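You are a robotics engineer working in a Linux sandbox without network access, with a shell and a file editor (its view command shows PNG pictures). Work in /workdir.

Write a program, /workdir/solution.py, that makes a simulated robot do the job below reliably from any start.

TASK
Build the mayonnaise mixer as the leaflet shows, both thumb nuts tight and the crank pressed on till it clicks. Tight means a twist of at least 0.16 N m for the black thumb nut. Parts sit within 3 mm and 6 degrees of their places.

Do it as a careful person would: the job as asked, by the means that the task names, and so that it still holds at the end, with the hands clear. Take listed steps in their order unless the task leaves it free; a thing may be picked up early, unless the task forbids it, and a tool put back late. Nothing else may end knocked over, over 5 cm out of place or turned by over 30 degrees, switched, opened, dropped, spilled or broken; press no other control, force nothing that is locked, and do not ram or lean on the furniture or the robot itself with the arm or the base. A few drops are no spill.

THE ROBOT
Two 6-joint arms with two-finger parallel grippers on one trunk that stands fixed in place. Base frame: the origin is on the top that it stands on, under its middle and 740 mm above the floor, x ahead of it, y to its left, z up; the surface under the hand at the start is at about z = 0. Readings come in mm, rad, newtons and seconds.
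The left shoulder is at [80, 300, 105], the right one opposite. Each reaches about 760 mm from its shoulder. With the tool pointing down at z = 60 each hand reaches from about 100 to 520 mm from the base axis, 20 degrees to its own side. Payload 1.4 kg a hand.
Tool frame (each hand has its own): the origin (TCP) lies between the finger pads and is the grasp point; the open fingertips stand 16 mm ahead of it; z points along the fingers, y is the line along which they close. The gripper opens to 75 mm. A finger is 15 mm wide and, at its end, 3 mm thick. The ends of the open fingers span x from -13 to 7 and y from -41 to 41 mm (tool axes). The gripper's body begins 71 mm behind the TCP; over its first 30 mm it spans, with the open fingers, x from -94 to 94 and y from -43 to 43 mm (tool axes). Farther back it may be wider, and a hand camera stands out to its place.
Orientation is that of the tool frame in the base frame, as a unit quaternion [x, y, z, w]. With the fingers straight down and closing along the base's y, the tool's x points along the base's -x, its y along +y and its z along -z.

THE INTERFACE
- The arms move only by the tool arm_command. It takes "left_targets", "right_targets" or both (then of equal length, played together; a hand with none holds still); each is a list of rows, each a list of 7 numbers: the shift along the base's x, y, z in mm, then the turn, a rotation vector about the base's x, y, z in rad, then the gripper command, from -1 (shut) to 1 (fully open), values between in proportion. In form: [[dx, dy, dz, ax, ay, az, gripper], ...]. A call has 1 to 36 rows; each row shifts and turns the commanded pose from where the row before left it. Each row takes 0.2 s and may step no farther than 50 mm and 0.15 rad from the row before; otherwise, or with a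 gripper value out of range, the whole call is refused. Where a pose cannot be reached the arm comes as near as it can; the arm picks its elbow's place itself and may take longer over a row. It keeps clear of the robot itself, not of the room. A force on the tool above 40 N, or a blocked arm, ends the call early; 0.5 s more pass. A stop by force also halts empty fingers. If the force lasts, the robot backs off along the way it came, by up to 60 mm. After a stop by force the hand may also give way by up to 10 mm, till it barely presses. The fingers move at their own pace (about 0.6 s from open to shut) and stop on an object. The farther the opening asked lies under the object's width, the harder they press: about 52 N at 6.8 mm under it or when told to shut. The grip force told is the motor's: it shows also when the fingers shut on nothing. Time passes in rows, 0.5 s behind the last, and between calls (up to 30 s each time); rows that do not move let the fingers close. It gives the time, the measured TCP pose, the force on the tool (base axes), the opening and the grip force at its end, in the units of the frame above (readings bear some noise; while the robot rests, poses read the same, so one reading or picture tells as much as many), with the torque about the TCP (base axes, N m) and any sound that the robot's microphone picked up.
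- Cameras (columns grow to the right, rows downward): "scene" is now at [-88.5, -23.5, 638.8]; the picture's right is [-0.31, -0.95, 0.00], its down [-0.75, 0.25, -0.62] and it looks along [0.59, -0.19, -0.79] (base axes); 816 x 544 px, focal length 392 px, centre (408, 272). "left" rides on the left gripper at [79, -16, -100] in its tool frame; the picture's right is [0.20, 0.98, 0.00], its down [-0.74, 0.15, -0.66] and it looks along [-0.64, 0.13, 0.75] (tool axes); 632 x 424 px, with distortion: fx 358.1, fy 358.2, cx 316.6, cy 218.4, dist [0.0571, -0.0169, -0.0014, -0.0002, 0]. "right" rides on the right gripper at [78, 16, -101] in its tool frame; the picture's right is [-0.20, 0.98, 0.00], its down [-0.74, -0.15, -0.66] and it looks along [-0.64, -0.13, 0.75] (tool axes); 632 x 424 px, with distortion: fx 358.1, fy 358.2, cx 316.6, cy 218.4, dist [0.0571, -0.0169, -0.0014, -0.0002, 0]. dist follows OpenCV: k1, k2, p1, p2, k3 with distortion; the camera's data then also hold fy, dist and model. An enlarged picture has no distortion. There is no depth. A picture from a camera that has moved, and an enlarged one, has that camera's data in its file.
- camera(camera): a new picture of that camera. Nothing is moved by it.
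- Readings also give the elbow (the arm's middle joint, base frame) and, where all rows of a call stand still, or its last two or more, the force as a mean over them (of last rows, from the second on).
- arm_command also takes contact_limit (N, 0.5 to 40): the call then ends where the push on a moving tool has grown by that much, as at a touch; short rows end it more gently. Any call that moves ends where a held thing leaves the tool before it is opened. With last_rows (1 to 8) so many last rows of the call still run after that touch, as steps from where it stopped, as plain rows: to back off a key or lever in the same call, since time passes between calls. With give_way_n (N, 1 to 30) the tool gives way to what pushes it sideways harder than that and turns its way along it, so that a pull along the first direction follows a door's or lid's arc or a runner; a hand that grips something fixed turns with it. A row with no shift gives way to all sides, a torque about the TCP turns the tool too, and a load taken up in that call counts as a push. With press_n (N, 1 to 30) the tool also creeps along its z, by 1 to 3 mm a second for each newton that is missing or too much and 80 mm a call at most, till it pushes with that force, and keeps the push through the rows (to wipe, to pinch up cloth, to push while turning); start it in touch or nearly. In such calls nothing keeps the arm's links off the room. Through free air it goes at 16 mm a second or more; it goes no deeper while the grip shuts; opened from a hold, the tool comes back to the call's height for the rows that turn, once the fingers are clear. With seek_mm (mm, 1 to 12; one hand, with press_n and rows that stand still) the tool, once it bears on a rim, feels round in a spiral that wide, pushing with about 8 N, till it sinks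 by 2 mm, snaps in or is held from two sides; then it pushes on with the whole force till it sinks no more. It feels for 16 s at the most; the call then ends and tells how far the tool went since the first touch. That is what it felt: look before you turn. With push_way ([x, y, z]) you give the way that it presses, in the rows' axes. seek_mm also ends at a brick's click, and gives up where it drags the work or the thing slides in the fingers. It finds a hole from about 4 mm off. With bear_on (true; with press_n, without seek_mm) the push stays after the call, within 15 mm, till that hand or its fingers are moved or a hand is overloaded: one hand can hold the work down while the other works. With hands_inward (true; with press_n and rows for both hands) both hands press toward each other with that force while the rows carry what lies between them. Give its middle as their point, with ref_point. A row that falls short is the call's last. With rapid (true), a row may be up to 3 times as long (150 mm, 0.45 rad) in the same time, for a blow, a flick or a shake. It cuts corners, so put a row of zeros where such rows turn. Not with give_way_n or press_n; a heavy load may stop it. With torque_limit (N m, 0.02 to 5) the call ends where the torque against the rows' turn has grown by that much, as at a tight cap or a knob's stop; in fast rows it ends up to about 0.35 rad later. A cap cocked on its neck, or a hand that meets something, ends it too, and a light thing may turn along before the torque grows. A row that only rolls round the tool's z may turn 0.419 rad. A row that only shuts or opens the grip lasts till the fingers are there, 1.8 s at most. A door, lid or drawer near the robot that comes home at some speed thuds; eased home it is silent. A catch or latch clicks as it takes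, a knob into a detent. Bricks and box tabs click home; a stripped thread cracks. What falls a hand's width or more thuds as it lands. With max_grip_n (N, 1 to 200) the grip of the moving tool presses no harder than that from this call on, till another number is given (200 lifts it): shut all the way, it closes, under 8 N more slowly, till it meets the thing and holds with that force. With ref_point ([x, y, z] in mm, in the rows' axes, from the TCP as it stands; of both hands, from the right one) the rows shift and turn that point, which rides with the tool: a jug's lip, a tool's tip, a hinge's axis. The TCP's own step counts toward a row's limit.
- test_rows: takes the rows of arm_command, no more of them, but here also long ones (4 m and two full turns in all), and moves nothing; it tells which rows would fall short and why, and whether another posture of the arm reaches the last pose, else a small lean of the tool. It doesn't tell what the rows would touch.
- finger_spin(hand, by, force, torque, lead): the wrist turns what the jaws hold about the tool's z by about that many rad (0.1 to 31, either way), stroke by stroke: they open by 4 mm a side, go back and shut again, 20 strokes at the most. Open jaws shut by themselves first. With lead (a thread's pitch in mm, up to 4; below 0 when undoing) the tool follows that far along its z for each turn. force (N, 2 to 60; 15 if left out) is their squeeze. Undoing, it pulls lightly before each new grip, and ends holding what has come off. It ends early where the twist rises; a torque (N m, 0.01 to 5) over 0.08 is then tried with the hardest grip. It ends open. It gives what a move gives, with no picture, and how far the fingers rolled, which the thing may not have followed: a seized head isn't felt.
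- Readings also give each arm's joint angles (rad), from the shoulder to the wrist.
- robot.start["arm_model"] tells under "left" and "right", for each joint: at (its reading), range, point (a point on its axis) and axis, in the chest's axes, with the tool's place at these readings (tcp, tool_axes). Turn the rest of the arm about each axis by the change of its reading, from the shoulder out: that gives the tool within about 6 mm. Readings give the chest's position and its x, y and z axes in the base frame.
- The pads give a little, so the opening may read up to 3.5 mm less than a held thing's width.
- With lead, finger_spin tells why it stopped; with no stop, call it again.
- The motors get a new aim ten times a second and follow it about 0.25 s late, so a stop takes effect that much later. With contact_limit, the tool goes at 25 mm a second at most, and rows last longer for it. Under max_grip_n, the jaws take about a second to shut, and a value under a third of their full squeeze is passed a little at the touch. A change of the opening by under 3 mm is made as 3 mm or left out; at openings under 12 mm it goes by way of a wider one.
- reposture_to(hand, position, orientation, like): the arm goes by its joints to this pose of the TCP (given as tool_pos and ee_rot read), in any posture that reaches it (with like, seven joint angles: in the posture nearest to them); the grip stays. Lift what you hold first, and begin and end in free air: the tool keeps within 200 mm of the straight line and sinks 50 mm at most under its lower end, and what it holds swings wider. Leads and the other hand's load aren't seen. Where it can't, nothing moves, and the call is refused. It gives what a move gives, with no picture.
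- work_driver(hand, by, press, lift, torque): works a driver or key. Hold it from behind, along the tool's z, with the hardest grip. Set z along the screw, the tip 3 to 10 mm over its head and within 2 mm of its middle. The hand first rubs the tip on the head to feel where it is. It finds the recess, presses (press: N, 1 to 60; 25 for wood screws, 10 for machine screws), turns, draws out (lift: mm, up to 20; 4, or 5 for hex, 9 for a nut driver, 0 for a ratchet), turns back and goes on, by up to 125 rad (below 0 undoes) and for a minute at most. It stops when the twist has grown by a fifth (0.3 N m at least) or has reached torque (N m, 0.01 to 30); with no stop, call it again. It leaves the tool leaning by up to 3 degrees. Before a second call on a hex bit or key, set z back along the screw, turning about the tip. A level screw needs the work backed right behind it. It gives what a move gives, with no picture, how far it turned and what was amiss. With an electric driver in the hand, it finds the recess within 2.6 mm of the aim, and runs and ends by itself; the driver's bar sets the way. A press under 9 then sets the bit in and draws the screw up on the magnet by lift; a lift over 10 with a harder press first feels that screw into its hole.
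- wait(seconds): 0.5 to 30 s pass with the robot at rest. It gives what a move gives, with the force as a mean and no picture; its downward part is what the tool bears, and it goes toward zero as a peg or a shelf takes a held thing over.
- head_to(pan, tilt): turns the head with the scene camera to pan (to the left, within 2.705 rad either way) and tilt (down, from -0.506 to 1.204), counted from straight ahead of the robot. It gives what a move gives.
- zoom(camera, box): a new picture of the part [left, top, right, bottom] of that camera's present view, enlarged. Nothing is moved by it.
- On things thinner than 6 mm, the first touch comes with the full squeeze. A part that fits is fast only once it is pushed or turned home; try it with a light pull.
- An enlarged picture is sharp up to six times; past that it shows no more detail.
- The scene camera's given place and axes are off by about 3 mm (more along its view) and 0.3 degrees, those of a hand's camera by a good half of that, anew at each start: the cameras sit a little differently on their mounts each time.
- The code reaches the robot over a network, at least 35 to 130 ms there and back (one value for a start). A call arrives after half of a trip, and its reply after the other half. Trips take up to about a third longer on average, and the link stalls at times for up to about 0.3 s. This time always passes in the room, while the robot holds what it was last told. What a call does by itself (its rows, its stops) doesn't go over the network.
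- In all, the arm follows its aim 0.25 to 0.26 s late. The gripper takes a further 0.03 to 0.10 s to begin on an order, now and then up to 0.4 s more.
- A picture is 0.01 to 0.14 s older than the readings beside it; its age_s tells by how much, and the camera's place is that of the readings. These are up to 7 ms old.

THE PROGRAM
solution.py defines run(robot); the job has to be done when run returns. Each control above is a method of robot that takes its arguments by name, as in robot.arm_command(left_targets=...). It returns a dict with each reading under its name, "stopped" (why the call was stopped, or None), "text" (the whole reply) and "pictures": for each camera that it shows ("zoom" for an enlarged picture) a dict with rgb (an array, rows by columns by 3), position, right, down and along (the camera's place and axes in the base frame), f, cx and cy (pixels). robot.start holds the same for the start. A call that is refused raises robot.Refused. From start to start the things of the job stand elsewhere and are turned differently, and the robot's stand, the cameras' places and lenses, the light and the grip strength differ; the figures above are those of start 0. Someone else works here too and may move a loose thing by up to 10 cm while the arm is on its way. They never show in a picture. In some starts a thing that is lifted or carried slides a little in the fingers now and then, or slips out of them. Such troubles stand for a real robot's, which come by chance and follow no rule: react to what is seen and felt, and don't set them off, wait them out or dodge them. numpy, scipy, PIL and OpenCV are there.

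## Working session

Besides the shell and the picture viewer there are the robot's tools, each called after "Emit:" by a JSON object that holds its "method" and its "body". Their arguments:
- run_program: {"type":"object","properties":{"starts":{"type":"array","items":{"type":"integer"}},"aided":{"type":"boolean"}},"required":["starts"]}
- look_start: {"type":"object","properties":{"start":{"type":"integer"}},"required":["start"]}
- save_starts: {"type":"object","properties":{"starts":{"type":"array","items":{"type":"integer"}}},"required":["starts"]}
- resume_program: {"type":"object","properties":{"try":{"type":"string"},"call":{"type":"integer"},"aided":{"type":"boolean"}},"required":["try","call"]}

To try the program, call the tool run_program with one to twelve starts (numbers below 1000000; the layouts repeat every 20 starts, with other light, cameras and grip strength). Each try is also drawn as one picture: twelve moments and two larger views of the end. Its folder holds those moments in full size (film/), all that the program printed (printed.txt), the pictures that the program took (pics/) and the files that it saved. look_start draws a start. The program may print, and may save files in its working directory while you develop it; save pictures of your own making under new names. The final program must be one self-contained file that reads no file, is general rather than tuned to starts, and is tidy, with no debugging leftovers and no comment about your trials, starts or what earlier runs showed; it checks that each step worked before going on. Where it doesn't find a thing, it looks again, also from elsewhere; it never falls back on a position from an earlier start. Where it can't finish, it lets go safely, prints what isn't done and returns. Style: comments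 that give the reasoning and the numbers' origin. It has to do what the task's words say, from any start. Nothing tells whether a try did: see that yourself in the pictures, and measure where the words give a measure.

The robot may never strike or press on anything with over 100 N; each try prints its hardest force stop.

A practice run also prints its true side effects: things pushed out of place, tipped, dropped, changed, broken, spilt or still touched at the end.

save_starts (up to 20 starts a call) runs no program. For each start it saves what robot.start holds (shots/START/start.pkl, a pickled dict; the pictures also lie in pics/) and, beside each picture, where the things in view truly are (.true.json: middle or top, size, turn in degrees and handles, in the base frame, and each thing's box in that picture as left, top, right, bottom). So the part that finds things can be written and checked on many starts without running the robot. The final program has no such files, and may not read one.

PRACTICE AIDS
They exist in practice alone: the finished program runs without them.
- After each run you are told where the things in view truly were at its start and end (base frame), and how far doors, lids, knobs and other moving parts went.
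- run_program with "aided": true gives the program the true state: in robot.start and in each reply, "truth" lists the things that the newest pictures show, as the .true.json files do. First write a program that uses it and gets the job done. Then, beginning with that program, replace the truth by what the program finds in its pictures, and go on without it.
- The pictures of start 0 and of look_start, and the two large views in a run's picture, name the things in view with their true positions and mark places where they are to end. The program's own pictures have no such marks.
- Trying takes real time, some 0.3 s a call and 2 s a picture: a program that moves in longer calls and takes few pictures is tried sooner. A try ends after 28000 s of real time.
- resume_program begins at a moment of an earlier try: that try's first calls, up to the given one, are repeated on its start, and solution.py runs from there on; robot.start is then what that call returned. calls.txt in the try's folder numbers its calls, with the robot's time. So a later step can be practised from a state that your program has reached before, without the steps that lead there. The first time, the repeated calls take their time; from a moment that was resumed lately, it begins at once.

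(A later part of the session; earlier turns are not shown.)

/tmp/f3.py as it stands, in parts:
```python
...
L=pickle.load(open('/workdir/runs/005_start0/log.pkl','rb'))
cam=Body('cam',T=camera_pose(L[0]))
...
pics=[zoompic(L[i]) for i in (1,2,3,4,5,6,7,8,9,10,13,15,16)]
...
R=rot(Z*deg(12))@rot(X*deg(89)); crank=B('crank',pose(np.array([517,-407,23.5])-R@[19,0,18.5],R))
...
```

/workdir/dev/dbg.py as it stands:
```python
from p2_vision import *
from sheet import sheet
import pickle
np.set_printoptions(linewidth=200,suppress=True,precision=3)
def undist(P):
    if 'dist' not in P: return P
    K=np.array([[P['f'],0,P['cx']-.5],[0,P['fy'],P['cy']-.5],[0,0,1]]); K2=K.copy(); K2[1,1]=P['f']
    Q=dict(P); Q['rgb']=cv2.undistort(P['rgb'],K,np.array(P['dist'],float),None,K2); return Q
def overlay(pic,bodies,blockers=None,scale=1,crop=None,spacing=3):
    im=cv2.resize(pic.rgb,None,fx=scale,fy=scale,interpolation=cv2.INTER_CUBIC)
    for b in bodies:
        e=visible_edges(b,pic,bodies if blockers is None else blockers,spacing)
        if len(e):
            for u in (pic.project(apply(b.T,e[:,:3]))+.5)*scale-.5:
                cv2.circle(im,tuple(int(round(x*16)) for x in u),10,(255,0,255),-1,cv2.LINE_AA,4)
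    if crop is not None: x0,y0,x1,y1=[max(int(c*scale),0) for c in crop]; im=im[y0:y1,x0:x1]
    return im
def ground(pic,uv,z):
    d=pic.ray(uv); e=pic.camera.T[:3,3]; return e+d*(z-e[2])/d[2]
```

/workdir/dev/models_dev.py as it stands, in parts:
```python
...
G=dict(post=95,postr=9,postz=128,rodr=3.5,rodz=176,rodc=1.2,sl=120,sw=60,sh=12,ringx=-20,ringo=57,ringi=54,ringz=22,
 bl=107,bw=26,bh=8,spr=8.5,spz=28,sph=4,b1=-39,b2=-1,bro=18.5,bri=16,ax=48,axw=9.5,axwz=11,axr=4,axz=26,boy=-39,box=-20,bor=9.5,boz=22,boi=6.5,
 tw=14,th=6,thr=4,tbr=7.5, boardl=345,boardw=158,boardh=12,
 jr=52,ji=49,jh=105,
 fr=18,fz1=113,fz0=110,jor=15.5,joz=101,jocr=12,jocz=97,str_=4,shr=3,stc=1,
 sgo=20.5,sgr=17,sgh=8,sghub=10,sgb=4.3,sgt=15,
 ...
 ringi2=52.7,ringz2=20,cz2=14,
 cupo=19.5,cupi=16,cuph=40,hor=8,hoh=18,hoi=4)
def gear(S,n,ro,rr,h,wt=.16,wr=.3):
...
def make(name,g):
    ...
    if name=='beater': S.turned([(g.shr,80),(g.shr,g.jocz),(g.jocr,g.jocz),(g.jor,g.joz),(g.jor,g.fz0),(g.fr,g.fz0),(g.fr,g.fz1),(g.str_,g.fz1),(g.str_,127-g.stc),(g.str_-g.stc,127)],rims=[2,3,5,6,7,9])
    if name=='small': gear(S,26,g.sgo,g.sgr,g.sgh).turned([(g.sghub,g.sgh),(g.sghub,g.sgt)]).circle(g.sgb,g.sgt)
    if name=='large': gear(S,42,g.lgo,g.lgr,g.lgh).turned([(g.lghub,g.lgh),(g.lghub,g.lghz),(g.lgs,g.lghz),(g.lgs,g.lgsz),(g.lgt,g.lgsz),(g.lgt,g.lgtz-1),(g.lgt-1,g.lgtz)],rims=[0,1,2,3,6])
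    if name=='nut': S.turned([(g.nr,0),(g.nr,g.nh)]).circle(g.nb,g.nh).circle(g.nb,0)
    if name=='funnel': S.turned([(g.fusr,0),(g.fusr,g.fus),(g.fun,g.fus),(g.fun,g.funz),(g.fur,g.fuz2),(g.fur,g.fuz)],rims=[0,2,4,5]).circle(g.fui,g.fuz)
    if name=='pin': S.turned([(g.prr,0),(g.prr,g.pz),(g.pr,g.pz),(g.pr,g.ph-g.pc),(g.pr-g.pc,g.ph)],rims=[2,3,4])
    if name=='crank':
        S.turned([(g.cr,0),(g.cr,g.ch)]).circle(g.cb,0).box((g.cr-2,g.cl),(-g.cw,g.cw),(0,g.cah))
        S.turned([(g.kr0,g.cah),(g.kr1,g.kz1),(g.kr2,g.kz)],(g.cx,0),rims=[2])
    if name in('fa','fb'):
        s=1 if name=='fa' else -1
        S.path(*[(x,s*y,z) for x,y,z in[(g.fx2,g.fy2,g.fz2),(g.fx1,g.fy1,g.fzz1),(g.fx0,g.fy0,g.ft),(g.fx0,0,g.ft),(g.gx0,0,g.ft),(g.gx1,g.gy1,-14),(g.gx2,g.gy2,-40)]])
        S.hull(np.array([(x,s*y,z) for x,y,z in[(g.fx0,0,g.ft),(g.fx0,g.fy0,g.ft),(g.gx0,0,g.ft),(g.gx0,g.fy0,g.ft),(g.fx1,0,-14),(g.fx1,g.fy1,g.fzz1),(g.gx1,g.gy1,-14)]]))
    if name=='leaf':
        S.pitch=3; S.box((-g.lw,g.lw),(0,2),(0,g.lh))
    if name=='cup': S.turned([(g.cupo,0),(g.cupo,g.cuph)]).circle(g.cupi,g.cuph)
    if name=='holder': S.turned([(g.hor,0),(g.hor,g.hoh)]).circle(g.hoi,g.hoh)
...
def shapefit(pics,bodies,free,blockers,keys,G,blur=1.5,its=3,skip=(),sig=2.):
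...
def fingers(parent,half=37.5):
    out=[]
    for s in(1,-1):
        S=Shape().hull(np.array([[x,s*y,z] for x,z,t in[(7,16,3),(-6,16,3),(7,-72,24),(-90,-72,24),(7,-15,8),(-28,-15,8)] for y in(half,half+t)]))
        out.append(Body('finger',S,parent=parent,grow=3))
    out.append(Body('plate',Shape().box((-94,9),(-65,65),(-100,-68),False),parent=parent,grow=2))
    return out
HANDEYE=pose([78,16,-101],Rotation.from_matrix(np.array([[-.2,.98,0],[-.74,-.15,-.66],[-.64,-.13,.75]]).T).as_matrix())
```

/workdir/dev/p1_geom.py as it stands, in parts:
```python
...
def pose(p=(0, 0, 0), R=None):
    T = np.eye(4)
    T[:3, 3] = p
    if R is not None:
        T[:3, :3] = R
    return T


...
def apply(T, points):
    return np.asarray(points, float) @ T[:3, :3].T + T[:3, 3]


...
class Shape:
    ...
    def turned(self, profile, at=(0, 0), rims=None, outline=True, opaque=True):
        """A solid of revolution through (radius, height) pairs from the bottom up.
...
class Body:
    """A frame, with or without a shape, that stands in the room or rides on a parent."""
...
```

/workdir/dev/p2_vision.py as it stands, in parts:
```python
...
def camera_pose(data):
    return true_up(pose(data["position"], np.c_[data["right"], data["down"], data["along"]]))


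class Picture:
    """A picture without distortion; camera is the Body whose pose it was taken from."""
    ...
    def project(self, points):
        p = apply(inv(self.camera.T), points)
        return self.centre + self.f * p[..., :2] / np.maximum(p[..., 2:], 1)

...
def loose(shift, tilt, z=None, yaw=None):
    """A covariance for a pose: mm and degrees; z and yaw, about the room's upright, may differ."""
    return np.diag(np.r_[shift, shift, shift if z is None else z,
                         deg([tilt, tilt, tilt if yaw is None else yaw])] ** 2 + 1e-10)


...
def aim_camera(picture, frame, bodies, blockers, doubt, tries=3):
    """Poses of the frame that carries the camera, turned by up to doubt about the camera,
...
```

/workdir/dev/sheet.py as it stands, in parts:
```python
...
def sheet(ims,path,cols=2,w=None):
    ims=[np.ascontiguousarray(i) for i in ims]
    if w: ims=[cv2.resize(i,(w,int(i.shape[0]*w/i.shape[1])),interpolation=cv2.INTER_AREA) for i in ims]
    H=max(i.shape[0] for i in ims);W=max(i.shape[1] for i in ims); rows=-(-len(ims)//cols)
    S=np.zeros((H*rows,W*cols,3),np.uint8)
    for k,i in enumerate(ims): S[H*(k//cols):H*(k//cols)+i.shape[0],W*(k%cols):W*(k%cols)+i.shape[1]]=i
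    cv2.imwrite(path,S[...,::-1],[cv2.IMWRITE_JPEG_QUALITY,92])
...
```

View /tmp/s.jpg

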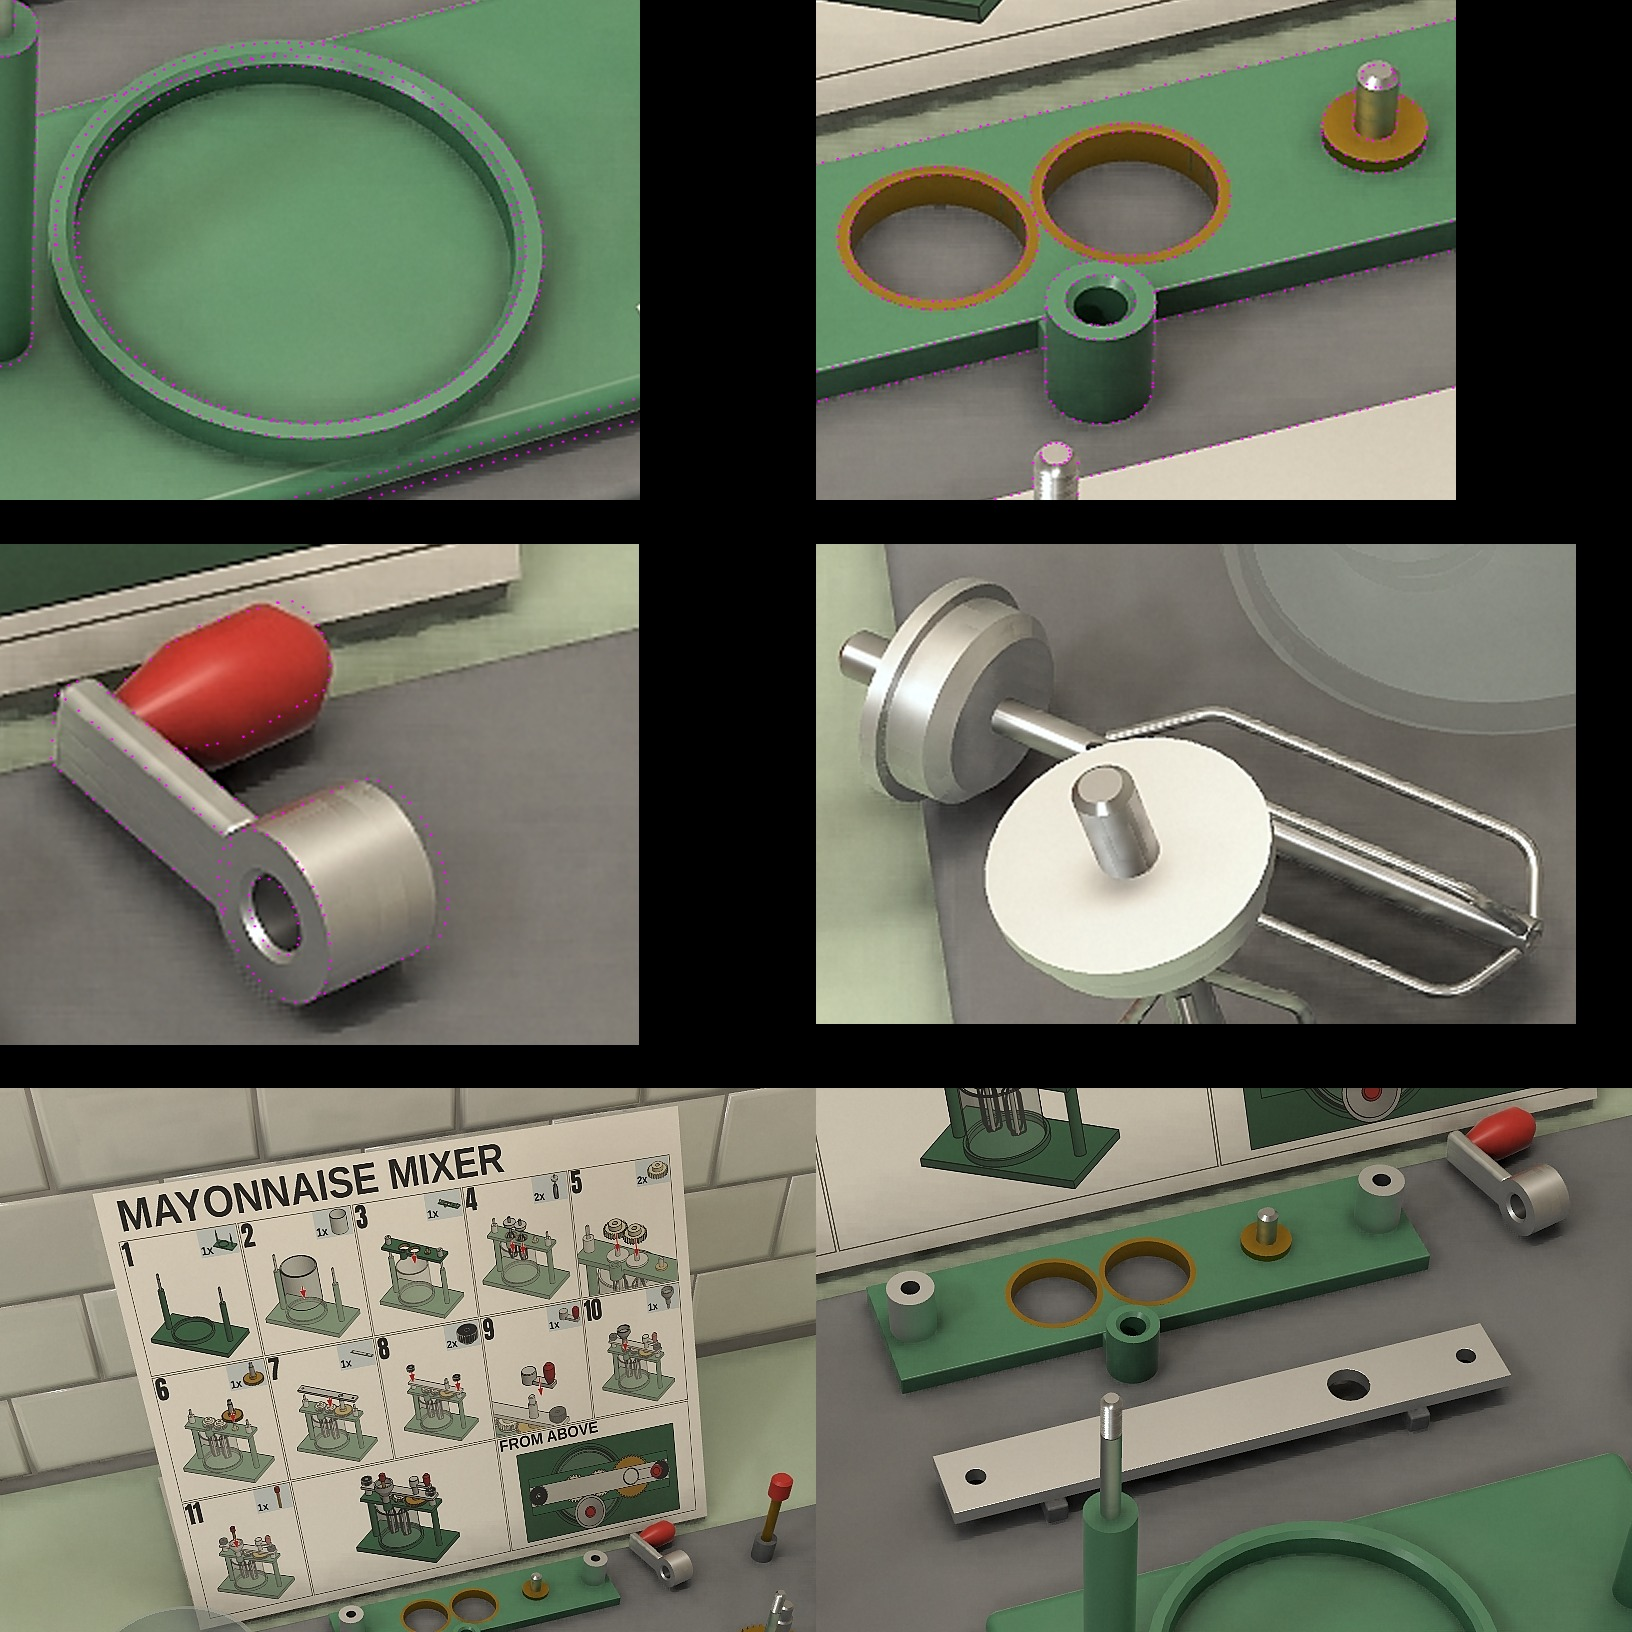

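```bash
cd /workdir/dev; cat >> /tmp/f3.py <<'E'
p=pics[13]
from scipy.optimize import least_squares
uv=np.array([[93,104],[679,18],[706,428],[203,545.]])
def f(x):
    T=pose((x[0],x[1],4),rot(Z*x[2])@rot(Y*x[3])); w,h=x[4:]
    return (p.project(apply(T,[[0,w,h],[0,-w,h],[0,-w,0],[0,w,0]]))-uv).ravel()
r=least_squares(f,[560,-255,0,.3,210,280]); print('leaflet',r.x,r.fun)
T=pose((r.x[0],r.x[1],4),rot(Z*r.x[2])@rot(Y*r.x[3]))
for u in [(521,1459-1088),(673,1423-1088),(681,1512-1088),(531,1545-1088)]:
    e=apply(inv(T),cam.T[:3,3]); d=T[:3,:3].T@p.ray(u); print('panel',e-d*e[0]/d[0])
p0=Picture(L[0],cam)
for u in [(588,122),(300,172),(160,198),(700,232),(800,330),(815,385),(650,455),(460,540),(478,402),(492,443),(600,402),(368,500),(335,500),(590,205),(665,215),(620,238),(140,250),(262,290),(258,340),(140,345)]: print(u,ground(p0,u,0))
G.update(ch=17,cx=42,kr1=7.5,kz1=23,kz=37,kr0=4,kr2=6,cr=11.5,cb=5.2)
import models_dev
src=open('/workdir/dev/models_dev.py').read().replace("S.turned([(g.kr0,g.cah),(g.kr1,g.kz1),(g.kr2,g.kz)],(g.cx,0),rims=[2])","S.turned([(g.kr0,g.cah),(g.kr1,g.kz1),(g.kr3,g.kz3),(g.kr2,g.kz)],(g.cx,0),rims=[3])").replace(" cupo=19.5"," kr3=7.5,kz3=33,\n cupo=19.5")
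if 'kr3=' not in open('/workdir/dev/models_dev.py').read(): open('/workdir/dev/models_dev.py','w').write(src)
G.update(kr3=7.8,kz3=33,kz1=18,kr2=4.5)
cp=[pics[10],pics[12],pics[14]]
hc=[]
for i in (17,19,23):
    c=Body('c',T=camera_pose(L[i])); q=Picture(L[i],c); c.T=aim_camera(q,c,[bridge,strap,pin,large],al+fingers(Body('t',T=c.T@inv(HANDEYE))),.1)[0]
    print(fit([q],[bridge,strap,pin,large],{c:loose(6,3)},al+fingers(Body('t',T=c.T@inv(HANDEYE))),12)[1].values()); hc.append(q)
crank.T=pose(np.array([517,-407,23.5])-R@[19,0,18.5],R)
keys='cr ch cb cx cw cah cl kr0 kr1 kz1 kr2 kr3 kz3'.split()
for blur in (6,4,2,1.2):
    shapefit(cp+hc[:1],[crank],{crank:loose(1,1,.1)},al,keys,G,blur,2); print({k:round(float(G[k]),2) for k in keys})
print(crank.T)
sheet([overlay(pics[12],al,scale=4,crop=(310,215,470,372),spacing=5),overlay(hc[0],al,scale=6,crop=(200,80,300,160))],'/tmp/s.jpg')
E
python - <<'E'
s=open('/workdir/dev/models_dev.py').read().replace("S.turned([(g.kr0,g.cah),(g.kr1,g.kz1),(g.kr2,g.kz)],(g.cx,0),rims=[2])","S.turned([(g.kr0,g.cah),(g.kr1,g.kz1),(g.kr3,g.kz3),(g.kr2,g.kz)],(g.cx,0),rims=[3])").replace(" cupo=19.5"," kr3=7.5,kz3=33,\n cupo=19.5")
open('/workdir/dev/models_dev.py','w').write(s)
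E
python /tmp/f3.py | tail -42
```

```text
[-5.131 -3.956  6.699  0.001 -0.003  0.003] [ 305.047 -255.762   11.999] [[   0.972    0.065    0.224  494.948]
 [   0.223    0.036   -0.974 -393.462]
 [  -0.071    0.997    0.02    23.125]
 [   0.       0.       0.       1.   ]]
{'ringx': -18.74, 'ringo': 58.23, 'ringi': 54.3, 'ringz': 22.43, 'ringi2': 53.04, 'ringz2': 20.31, 'b1': -38.87, 'b2': -0.84, 'bro': 18.62, 'bri': 16.82, 'box': -19.79, 'boy': -37.99, 'axz': 23.53, 'postz': 128.58, 'rodz': 176.83, 'cr': 11.62, 'ch': 19.04, 'cb': 5.3, 'cx': 43.17, 'cw': 5.93, 'cah': 5.59, 'cl': 48.36, 'kr0': 4.37, 'kr1': 7.84, 'kz1': 23.34, 'kr2': 5.87, 'kz': 37.09}
{'ringx': -19.01, 'ringo': 58.6, 'ringi': 54.21, 'ringz': 22.9, 'ringi2': 53.13, 'ringz2': 20.35, 'b1': -39.01, 'b2': -0.94, 'bro': 18.81, 'bri': 16.65, 'box': -19.9, 'boy': -38.03, 'axz': 23.54, 'postz': 128.38, 'rodz': 176.66, 'cr': 11.69, 'ch': 18.61, 'cb': 5.29, 'cx': 43.39, 'cw': 5.83, 'cah': 5.65, 'cl': 48.02, 'kr0': 3.83, 'kr1': 7.64, 'kz1': 21.01, 'kr2': 5.51, 'kz': 37.6}
leaflet [ 562.372 -254.841    0.002    0.509  209.192  302.118] [ 0.498  1.704 -0.31  -1.942  0.32   1.345 -0.544 -1.17 ]
panel [  0.    -57.483  77.471]
panel [   0.    -186.028   80.603]
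panel [   0.    -187.129    9.046]
panel [  0.   -56.68   9.67]
(588, 122) [ 766.421 -874.745    0.   ]
(300, 172) [796.27 -18.77   0.  ]
(160, 198) [801.542 324.972   0.   ]
(700, 232) [ 294.099 -852.605    0.   ]
(800, 330) [  30.662 -840.65     0.   ]
(815, 385) [ -58.446 -769.054    0.   ]
(650, 455) [ -63.875 -426.87     0.   ]
(460, 540) [ -73.512 -108.197    0.   ]
(478, 402) [  92.887 -210.308    0.   ]
(492, 443) [  26.937 -204.291    0.   ]
(600, 402) [  30.066 -403.053    0.   ]
(368, 500) [11.518 -0.753  0.   ]
(335, 500) [26.224 44.436  0.   ]
(590, 205) [ 449.74  -667.559    0.   ]
(665, 215) [ 364.683 -815.628    0.   ]
(620, 238) [ 334.858 -668.068    0.   ]
(140, 250) [632.059 356.149   0.   ]
(262, 290) [438.32  110.742   0.   ]
(258, 340) [324.694 128.067   0.   ]
(140, 345) [381.329 334.682   0.   ]
dict_values([(np.float64(0.7305773372225675), 525), (np.float64(0.8465555272582017), 256), (np.float64(0.690395148562045), 65), (np.float64(0.5166649211417728), 179)])
dict_values([(np.float64(0.7359692572701944), 546), (np.float64(0.6958332546245748), 284), (0.0, 0), (0.0, 0)])
dict_values([(np.float64(0.7622447207429672), 656), (np.float64(0.8448345184902176), 168), (0.0, 0), (0.0, 0)])
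{'cr': 11.14, 'ch': 17.51, 'cb': 5.63, 'cx': 42.4, 'cw': 7.7, 'cah': 2.08, 'cl': 47.06, 'kr0': 2.5, 'kr1': 7.45, 'kz1': 18.96, 'kr2': 4.33, 'kr3': 9.04, 'kz3': 32.92}
{'cr': 11.26, 'ch': 17.21, 'cb': 5.64, 'cx': 43.04, 'cw': 7.84, 'cah': 2.08, 'cl': 46.68, 'kr0': 2.62, 'kr1': 7.06, 'kz1': 19.3, 'kr2': 4.85, 'kr3': 9.48, 'kz3': 33.48}
{'cr': 11.63, 'ch': 16.81, 'cb': 5.46, 'cx': 42.72, 'cw': 7.65, 'cah': 2.08, 'cl': 47.06, 'kr0': 2.61, 'kr1': 6.81, 'kz1': 18.62, 'kr2': 3.95, 'kr3': 9.7, 'kz3': 33.49}
{'cr': 11.72, 'ch': 16.61, 'cb': 5.25, 'cx': 42.85, 'cw': 7.81, 'cah': 2.08, 'cl': 47.83, 'kr0': 2.76, 'kr1': 6.73, 'kz1': 18.13, 'kr2': 3.45, 'kr3': 9.72, 'kz3': 32.79}
[[   0.979    0.06     0.195  495.33 ]
 [   0.193    0.037   -0.98  -393.646]
 [  -0.066    0.998    0.024   23.2  ]
 [   0.       0.       0.       1.   ]]
```

View /tmp/s.jpg

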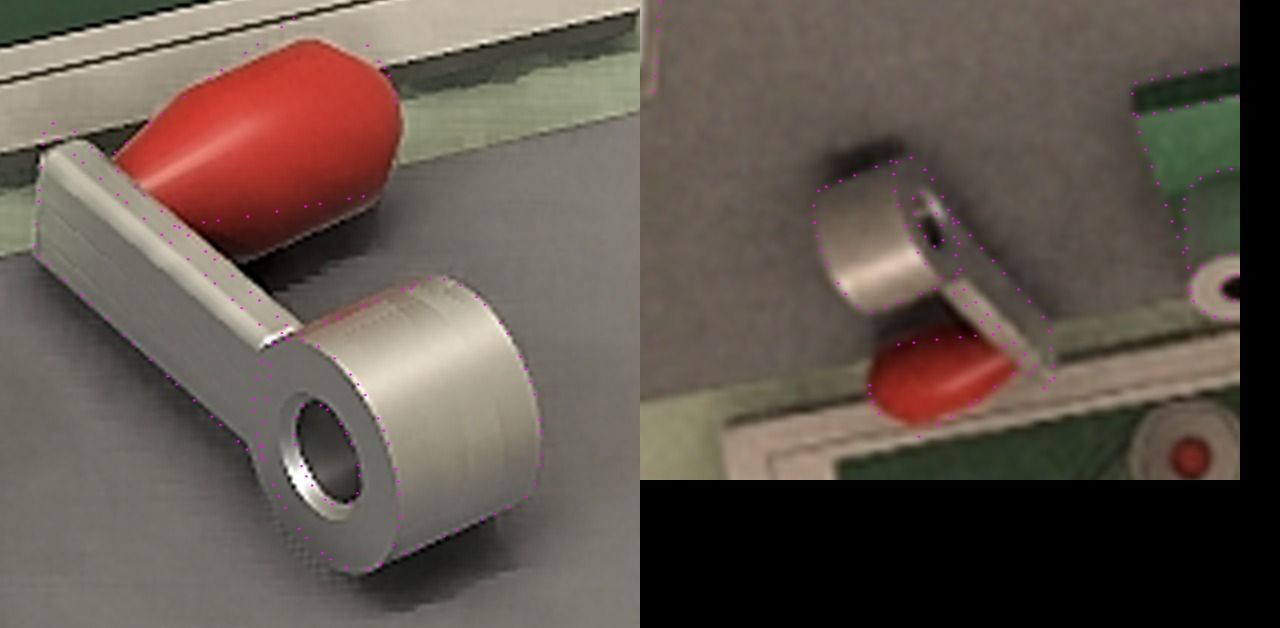

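```bash
cd /workdir/dev; python - <<'E'
s=open('/tmp/f3.py').read()
s=s.replace("keys='cr ch cb cx cw cah cl kr0 kr1 kz1 kr2 kr3 kz3'.split()\nfor blur in (6,4,2,1.2):","G.update(cr=11.5,ch=16,cb=5.3,cx=40,cw=7,cah=5,cl=46,kr0=4.5,kr1=9,kz1=16,kr3=9,kz3=31,kr2=5,kz=37); crank.shape=make('crank',G); fit(cp+hc[:1],[crank],{crank:loose(1.5,2,.3)},al,12)\nkeys='cr ch cb cx cw cah cl kr0 kr1 kz1 kr2 kr3 kz3'.split()\nfor blur in (3,2,1.5,1.2):")
s=s.replace("{crank:loose(1,1,.1)},al,keys,G,blur,2)","{crank:loose(1,1,.3)},al,keys,G,blur,2,sig=.5)")
open('/tmp/f3.py','w').write(s)
E
python /tmp/f3.py | tail -8
```

```text
{'cr': 11.55, 'ch': 16.64, 'cb': 5.33, 'cx': 40.34, 'cw': 7.08, 'cah': 4.47, 'cl': 46.34, 'kr0': 4.62, 'kr1': 8.82, 'kz1': 15.98, 'kr2': 4.69, 'kr3': 8.89, 'kz3': 31.19}
{'cr': 11.67, 'ch': 16.76, 'cb': 5.31, 'cx': 40.58, 'cw': 6.53, 'cah': 4.96, 'cl': 46.73, 'kr0': 4.76, 'kr1': 8.77, 'kz1': 16.12, 'kr2': 4.37, 'kr3': 8.84, 'kz3': 31.38}
{'cr': 11.76, 'ch': 16.8, 'cb': 5.32, 'cx': 40.84, 'cw': 6.0, 'cah': 5.5, 'cl': 47.03, 'kr0': 4.86, 'kr1': 8.81, 'kz1': 16.36, 'kr2': 4.51, 'kr3': 8.86, 'kz3': 31.63}
{'cr': 11.76, 'ch': 16.8, 'cb': 5.28, 'cx': 41.0, 'cw': 5.9, 'cah': 5.6, 'cl': 47.15, 'kr0': 4.9, 'kr1': 8.82, 'kz1': 16.59, 'kr2': 4.61, 'kr3': 8.91, 'kz3': 31.77}
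[[   0.974    0.085    0.21   494.972]
 [   0.208    0.038   -0.977 -393.275]
 [  -0.091    0.996    0.019   23.412]
 [   0.       0.       0.       1.   ]]
```

View /tmp/s.jpg

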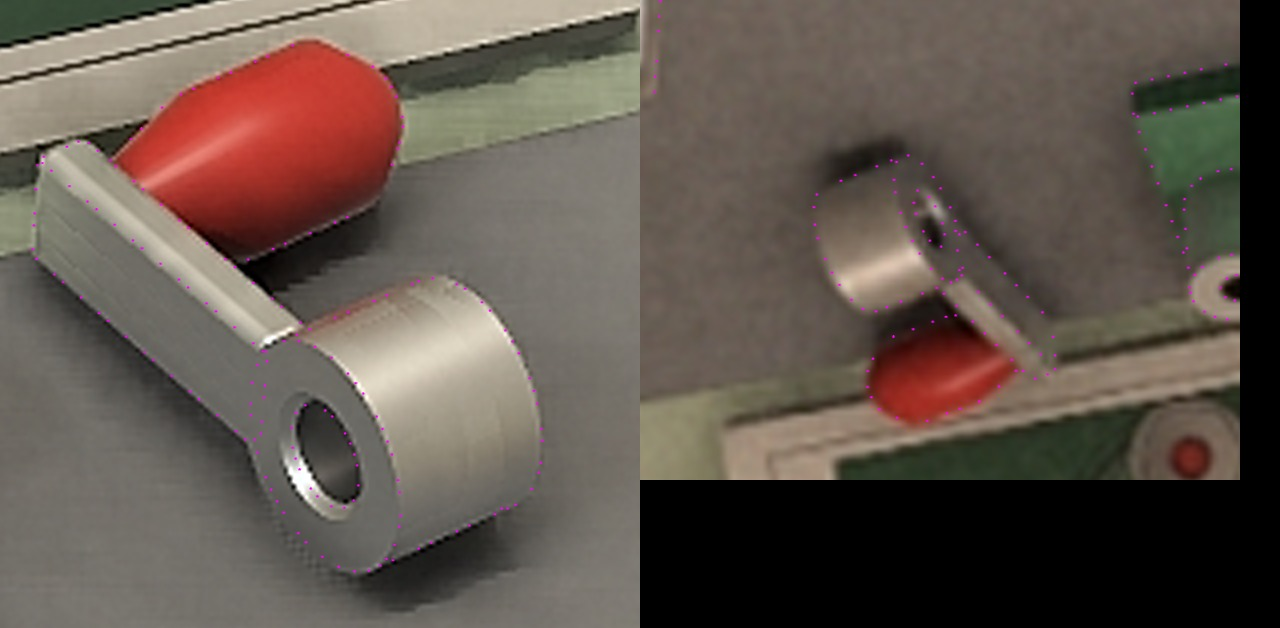

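```bash
cd /workdir/dev; python - <<'E'
import pickle,numpy as np
np.set_printoptions(linewidth=200,suppress=True)
R=pickle.load(open('../runs/007_start4/rec.pkl','rb'))
q0=R[42][1][-1]
for tag,qs,q,p,F,T in R:
    print(tag[:8].ljust(8),((qs[-1]-q0)*1000).round(0).astype(int),((q-q0)*1000).round(0).astype(int),((qs[-1]-q)*1000).round(0).astype(int),F)
E
tail -5 ../runs/007_start4/calls.txt | cut -c1-300
```

```text
ramp     [4 4 4 6 6 6] [ -5 -11 -13 -14  23 -10] [  9  15  17  20 -17  16] [-0.1, -0.5, 1.4]
ramp     [ 8  8  8 12 12 12] [ -1  -9  -3 -13  23  -1] [  9  17  11  25 -11  13] [-0.4, -0.3, 1.0]
ramp     [12 12 12 18 18 18] [ 6 -4 -3 -9 23  7] [ 6 16 15 27 -5 11] [-0.8, -0.7, 0.1]
ramp     [16 16 16 24 24 24] [ 7 -2  1  0 23 11] [ 9 18 15 24  1 13] [-0.1, -0.5, 1.8]
ramp     [20 20 20 30 30 30] [13  5  6  8 23 16] [ 7 15 14 22  7 14] [-0.2, -0.2, 0.8]
ramp     [24 24 24 36 36 36] [18  5 20 10 23 23] [ 6 19  4 26 13 13] [0.5, -0.5, 1.2]
ramp     [28 28 28 42 42 42] [21  5 22 12 23 30] [ 7 23  6 30 19 12] [-1.1, -1.6, 1.6]
ramp     [32 32 32 48 48 48] [25 13 22 22 27 35] [ 7 19 10 26 21 13] [-0.1, -0.9, 1.3]
ramp     [36 36 36 54 54 54] [25 13 24 22 28 37] [11 23 12 32 26 17] [0.7, -1.5, 3.9]
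ramp     [40 40 40 60 60 60] [27 13 22 24 30 37] [13 27 18 36 30 23] [0.5, -2.8, 6.9]
ramp     [44 44 44 66 66 66] [27 15 22 24 30 37] [17 29 22 42 36 29] [0.1, -1.6, 6.9]
ramp     [48 48 48 72 72 72] [28 15 22 24 34 39] [20 33 26 48 38 33] [0.8, -3.7, 10.0]
ramp     [44 44 44 66 66 66] [28 15 22 24 34 39] [16 29 22 42 32 27] [0.9, -2.3, 8.0]
ramp     [40 40 40 60 60 60] [28 15 22 24 34 39] [12 25 18 36 26 21] [0.7, -1.2, 6.4]
ramp     [36 36 36 54 54 54] [28 13 22 24 34 39] [ 8 23 14 30 20 15] [-0.7, -2.3, 5.4]
ramp     [32 32 32 48 48 48] [28 13 22 22 34 39] [ 4 19 10 26 14  9] [-0.2, -0.5, 4.0]
ramp     [28 28 28 42 42 42] [28 13 22 21 34 39] [ 0 15  6 21  8  3] [-0.2, 0.5, 3.2]
ramp     [24 24 24 36 36 36] [25 13 22 21 34 37] [-1 11  2 15  2 -1] [0.4, 0.1, 3.0]
ramp     [20 20 20 30 30 30] [25 13 22 19 34 37] [-5  7 -2 11 -4 -7] [1.2, 0.1, 1.8]
ramp     [16 16 16 24 24 24] [23 12 22 17 34 37] [ -7   4  -6   7 -10 -13] [0.9, 0.9, -0.1]
ramp     [12 12 12 18 18 18] [21 12 22 15 34 35] [ -9   0 -10   3 -16 -17] [-0.3, 0.4, -0.2]
ramp     [ 8  8  8 12 12 12] [21 12 20 15 34 33] [-13  -4 -12  -3 -22 -21] [0.7, 0.4, -0.5]
ramp     [4 4 4 6 6 6] [16 12 20 14 30 26] [-12  -8 -16  -8 -24 -20] [-0.4, 1.6, -1.5]
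ramp     [0 0 0 0 0 0] [13 12 20 14 27 21] [-13 -12 -20 -14 -27 -21] [0.9, 0.3, -0.9]
ramp     [-4 -4 -4 -6 -6 -6] [ 6 12 20 12 20 13] [-10 -16 -24 -18 -26 -19] [-0.4, 0.5, -2.7]
ramp     [ -8  -8  -8 -12 -12 -12] [ 0 10 18  8 13  7] [ -8 -18 -26 -20 -25 -19] [-0.5, -0.4, -2.3]
ramp     [-12 -12 -12 -18 -18 -18] [-3  6 17 -4  4  0] [ -9 -18 -29 -14 -22 -18] [0.1, 0.4, -2.4]
ramp     [-16 -16 -16 -24 -24 -24] [ -8   1  17 -14  -3  -3] [ -8 -17 -33 -10 -21 -21] [-0.1, 0.6, -2.1]
ramp     [-20 -20 -20 -30 -30 -30] [-12   1   4 -14 -10 -19] [ -8 -21 -24 -16 -20 -11] [-0.6, 0.8, -2.3]
ramp     [-24 -24 -24 -36 -36 -36] [-15  -4   4 -18 -17 -24] [ -9 -20 -28 -18 -19 -12] [-0.3, 0.7, -0.4]
ramp     [-20 -20 -20 -30 -30 -30] [-15  -4   3 -18 -17 -24] [ -5 -16 -23 -12 -13  -6] [-0.4, 0.2, -2.0]
ramp     [-16 -16 -16 -24 -24 -24] [-15  -2   1 -16 -17 -24] [ -1 -14 -17  -8  -7   0] [-0.2, -0.3, -0.1]
ramp     [-12 -12 -12 -18 -18 -18] [-13  -2   1 -16 -17 -24] [  1 -10 -13  -2  -1   6] [0.2, -0.8, -0.5]
ramp     [ -8  -8  -8 -12 -12 -12] [-12  -2   1 -16 -17 -24] [ 4 -6 -9  4  5 12] [-0.1, -0.4, 0.1]
ramp     [-4 -4 -4 -6 -6 -6] [-10  -2   1 -14 -17 -17] [ 6 -2 -5  8 11 11] [0.0, -1.2, 0.8]
ramp     [0 0 0 0 0 0] [-10  -2   1 -13 -17 -17] [10  2 -1 13 17 17] [-0.3, -0.5, -0.7]
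ramp     [4 4 4 6 6 6] [ -6  -2   1 -13 -17 -12] [10  6  3 19 23 18] [-0.6, -1.5, 0.9]
ramp     [ 8  8  8 12 12 12] [ -3  -1   1  -7 -12  -7] [11  9  7 19 24 19] [-0.7, -0.8, 0.1]
ramp     [12 12 12 18 18 18] [ 0 -1  1 -6 -5 -1] [12 13 11 24 23 19] [-0.2, -1.5, 0.5]
ramp     [16 16 16 24 24 24] [ 7 -1  1  1  2  7] [ 9 17 15 23 22 17] [-0.8, -1.1, 0.2]
ramp     [20 20 20 30 30 30] [11  3  6  7  7 13] [ 9 17 14 23 23 17] [-0.3, -0.9, 0.7]
ramp     [24 24 24 36 36 36] [11 10  6 19 13 13] [13 14 18 17 23 23] [-0.1, -0.8, 2.4]
home     [0 0 0 0 0 0] [ 6 10  6 14 13 11] [ -6 -10  -6 -14 -13 -11] [-0.6, 1.3, -0.8]
away     [-48  48 -48 -72 -72 -72] [-43  31 -17 -49 -43 -52] [ -5  17 -31 -23 -29 -20] [-1.9, 2.9, -2.6]
back1,2  [0 0 0 0 0 0] [-15  34 -22 -16 -28 -31] [ 15 -34  22  16  28  31] [1.2, -1.7, 0.6]
away     [-48  48 -48 -72 -72 -72] [-43  38 -31 -40 -45 -57] [ -5  10 -17 -32 -27 -15] [-1.2, 3.1, -0.3]
back1,6  [0 0 0 0 0 0] [-10  15 -15 -25 -22 -14] [ 10 -15  15  25  22  14] [1.6, -2.1, -0.1]
away     [ 48 -48  48  72  72  72] [ 32 -29  36  50  44  44] [ 16 -19  12  22  28  28] [1.6, -2.9, 1.8]
back-1,2 [0 0 0 0 0 0] [ 2 -8 18 36 27  9] [ -2   8 -18 -36 -27  -9] [-2.1, 1.7, -2.5]
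away     [ 48 -48  48  72  72  72] [ 34 -22  25  56  44  40] [ 14 -26  23  16  28  32] [1.9, -1.2, 2.0]
back-1,6 [0 0 0 0 0 0] [  9 -16  29  19  23  21] [ -9  16 -29 -19 -23 -21] [-2.0, 2.4, -1.5]
away     [-48  48 -48 -72 -72 -72] [-48  31 -24 -39 -41 -59] [  0  17 -24 -33 -31 -13] [-2.1, 2.3, -1.3]
back1,2  [0 0 0 0 0 0] [-12  13 -13 -20 -26 -26] [ 12 -13  13  20  26  26] [1.9, -2.6, 1.2]
away     [-48  48 -48 -72 -72 -72] [-41  22 -13 -49 -45 -52] [ -7  26 -35 -23 -27 -20] [-2.5, 2.6, -1.7]
back1,6  [0 0 0 0 0 0] [ -8  17 -13 -28 -22  -8] [  8 -17  13  28  22   8] [1.7, -2.3, 0.9]
away     [ 48 -48  48  72  72  72] [ 44 -32  31  43  41  58] [  4 -16  17  29  31  14] [1.8, -1.9, 1.8]
back-1,2 [0 0 0 0 0 0] [ 11 -20  29  21  27  26] [-11  20 -29 -21 -27 -26] [-2.1, 2.4, -2.4]
away     [ 48 -48  48  72  72  72] [ 42 -30  34  45  44  58] [  6 -18  14  27  28  14] [1.4, -0.5, 2.0]
back-1,6 [0 0 0 0 0 0] [  7 -13  25  22  25  19] [ -7  13 -25 -22 -25 -19] [-2.9, 2.5, -1.6]
dither1  [0 0 0 0 0 0] [ 4 -9 18  7 14  6] [ -4   9 -18  -7 -14  -6] [-2.1, 2.4, -2.0]
dither2  [0 0 0 0 0 0] [-1  5  8  0  2  0] [ 1 -5 -8  0 -2  0] [0.6, -1.0, 0.4]
dither1  [0 0 0 0 0 0] [ 0  5  8 -2  0 -1] [ 0 -5 -8  2  0  1] [-0.5, -0.3, -0.4]
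dither2  [0 0 0 0 0 0] [-1  3 10 -4 -1 -1] [  1  -3 -10   4   1   1] [-0.3, 0.4, -1.0]
dither1  [0 0 0 0 0 0] [ 2  3  8 -4  0 -1] [-2 -3 -8  4  0  1] [0.9, -0.8, 0.2]
dither2  [0 0 0 0 0 0] [  2   1  11 -11   2   7] [ -2  -1 -11  11  -2  -7] [-0.2, -0.1, 0.4]
dither1  [0 0 0 0 0 0] [-1  1 11 -9  0  0] [  1  -1 -11   9   0   0] [0.6, 1.0, -0.8]
dither2  [0 0 0 0 0 0] [-3  5  4  0 -1 -3] [ 3 -5 -4  0  1  3] [-0.5, 1.4, -1.6]
110 121.0 s zoom
111 124.8 s arm_command
112 124.9 s zoom
113 125.7 s arm_command
114 125.8 s zoom
```

```bash
cd /workdir/dev; python - <<'E'
import pickle,numpy as np
L=pickle.load(open('../runs/005_start0/log.pkl','rb'))
for i in (0,1,16,18): print({k:v for k,v in L[i].items() if k not in('rgb','read','truth')})
for s in range(20):
    st=pickle.load(open(f'../shots/{s}/start.pkl','rb')); P=st['pictures']['scene']
    print(s,sorted(set(P)-{'rgb','position','right','down','along','f','cx','cy'}),P['rgb'].shape,round(P['f']),st['right_tool_pos'],st['left_tool_pos'],st['head pan, tilt'],st['chest position'])
E
```

```text
{'position': array([-88.5, -23.5, 638.8]), 'right': array([-0.3128, -0.9498,  0.    ]), 'down': array([-0.7467,  0.2459, -0.6181]), 'along': array([ 0.5871, -0.1933, -0.7861]), 'f': 392.2, 'cx': 408.0, 'cy': 272.0, 'age_s': 0.039, 'cam': 'scene', 'box': None, 'tag': ''}
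{'position': array([-88.5, -23.5, 638.8]), 'right': array([-0.3128, -0.9498,  0.    ]), 'down': array([-0.7467,  0.2459, -0.6181]), 'along': array([ 0.5871, -0.1933, -0.7861]), 'f': 2352.2, 'cx': 423.6, 'cy': 278.3, 'age_s': 0.019, 'cam': 'scene', 'box': [np.float64(337.3812082121523), np.float64(225.61066713971113), np.float64(473.3812082121523), np.float64(316.2773338063778)], 'tag': '[310, -150, 110]'}
{'position': array([-88.5, -23.5, 638.8]), 'right': array([-0.3127, -0.9498,  0.    ]), 'down': array([-0.7467,  0.2458, -0.6181]), 'along': array([ 0.5871, -0.1933, -0.7861]), 'f': 2352.2, 'cx': -42.4, 'cy': 698.7, 'age_s': 0.043, 'cam': 'scene', 'box': [np.float64(415.05236716761226), np.float64(155.49654302936506), np.float64(551.0523671676123), np.float64(246.16320969603174)], 'tag': '[517, -407, 23]'}
{'position': array([-88.5, -23.5, 638.8]), 'right': array([-0.3127, -0.9498,  0.    ]), 'down': array([-0.7467,  0.2458, -0.6181]), 'along': array([ 0.5871, -0.1933, -0.7861]), 'f': 980.4, 'cx': 155.5, 'cy': 538.0, 'age_s': 0.027, 'cam': 'scene', 'box': [np.float64(345.806734670097), np.float64(56.77048044990808), np.float64(672.2067346700969), np.float64(274.3704804499081)], 'tag': ''}
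0 ['age_s'] (544, 816, 3) 392 [186.1, -628.3, 116.7] [399.0, 293.0, 114.9] [-0.318, 0.904] [-0.0, 0.2, 105.1]
1 ['age_s'] (544, 816, 3) 364 [186.6, -627.5, 116.7] [398.8, 292.6, 114.0] [-0.347, 0.862] [0.0, 0.0, 105.0]
2 ['age_s'] (544, 816, 3) 344 [187.2, -627.8, 116.5] [400.3, 293.5, 114.9] [-0.311, 0.74] [0.1, -0.0, 105.1]
3 ['age_s'] (544, 816, 3) 353 [185.7, -625.3, 115.8] [398.7, 291.5, 106.7] [-0.536, 0.782] [-0.2, 0.0, 104.9]
4 ['age_s'] (544, 816, 3) 397 [188.0, -627.9, 115.2] [398.0, 293.0, 114.1] [-0.356, 0.92] [0.1, 0.2, 104.8]
5 ['age_s'] (544, 816, 3) 327 [188.6, -629.5, 115.9] [396.1, 292.4, 123.5] [-0.625, 0.787] [-0.0, 0.1, 104.8]
6 ['age_s'] (544, 816, 3) 317 [188.0, -627.5, 115.0] [398.3, 292.1, 114.5] [-0.195, 0.756] [-0.1, 0.1, 105.0]
7 ['age_s'] (544, 816, 3) 354 [159.0, -537.3, 124.6] [399.9, 292.5, 119.4] [-0.223, 0.703] [-0.0, 0.1, 105.0]
8 ['age_s'] (544, 816, 3) 318 [187.7, -627.1, 116.4] [398.9, 292.4, 107.0] [-0.518, 0.927] [-0.1, -0.1, 105.0]
9 ['age_s'] (544, 816, 3) 307 [186.5, -626.0, 116.1] [400.0, 293.4, 113.8] [-0.358, 0.799] [0.1, 0.0, 104.9]
10 ['age_s'] (544, 816, 3) 417 [187.8, -627.4, 115.8] [400.3, 293.3, 114.9] [-0.26, 0.852] [0.1, 0.0, 104.9]
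11 ['age_s'] (544, 816, 3) 327 [187.2, -627.4, 115.6] [399.8, 293.1, 114.3] [-0.33, 0.843] [-0.1, 0.1, 105.2]
12 ['age_s'] (544, 816, 3) 343 [186.1, -627.2, 116.3] [398.3, 292.6, 115.1] [-0.3, 0.916] [-0.2, -0.1, 105.1]
13 ['age_s'] (544, 816, 3) 347 [187.6, -630.1, 115.2] [399.3, 292.5, 115.0] [-0.41, 0.813] [0.3, -0.0, 105.0]
14 ['age_s'] (544, 816, 3) 311 [187.5, -627.5, 116.6] [398.8, 293.0, 115.2] [-0.438, 0.932] [0.1, -0.2, 104.8]
15 ['age_s'] (544, 816, 3) 313 [187.3, -627.4, 116.2] [400.0, 292.1, 115.3] [-0.284, 1.03] [0.1, -0.0, 104.9]
16 ['age_s'] (544, 816, 3) 406 [188.5, -629.9, 115.4] [400.6, 292.0, 115.8] [-0.496, 0.784] [-0.1, -0.1, 105.2]
17 ['age_s'] (544, 816, 3) 344 [187.0, -627.2, 116.7] [398.1, 292.1, 114.9] [-0.553, 0.897] [-0.1, -0.0, 105.0]
18 ['age_s'] (544, 816, 3) 332 [187.1, -628.7, 115.8] [399.7, 293.7, 115.9] [-0.548, 1.018] [0.1, -0.3, 105.0]
19 ['age_s'] (544, 816, 3) 387 [187.7, -628.3, 117.0] [399.6, 292.0, 114.7] [-0.358, 0.93] [-0.0, 0.0, 105.2]
```

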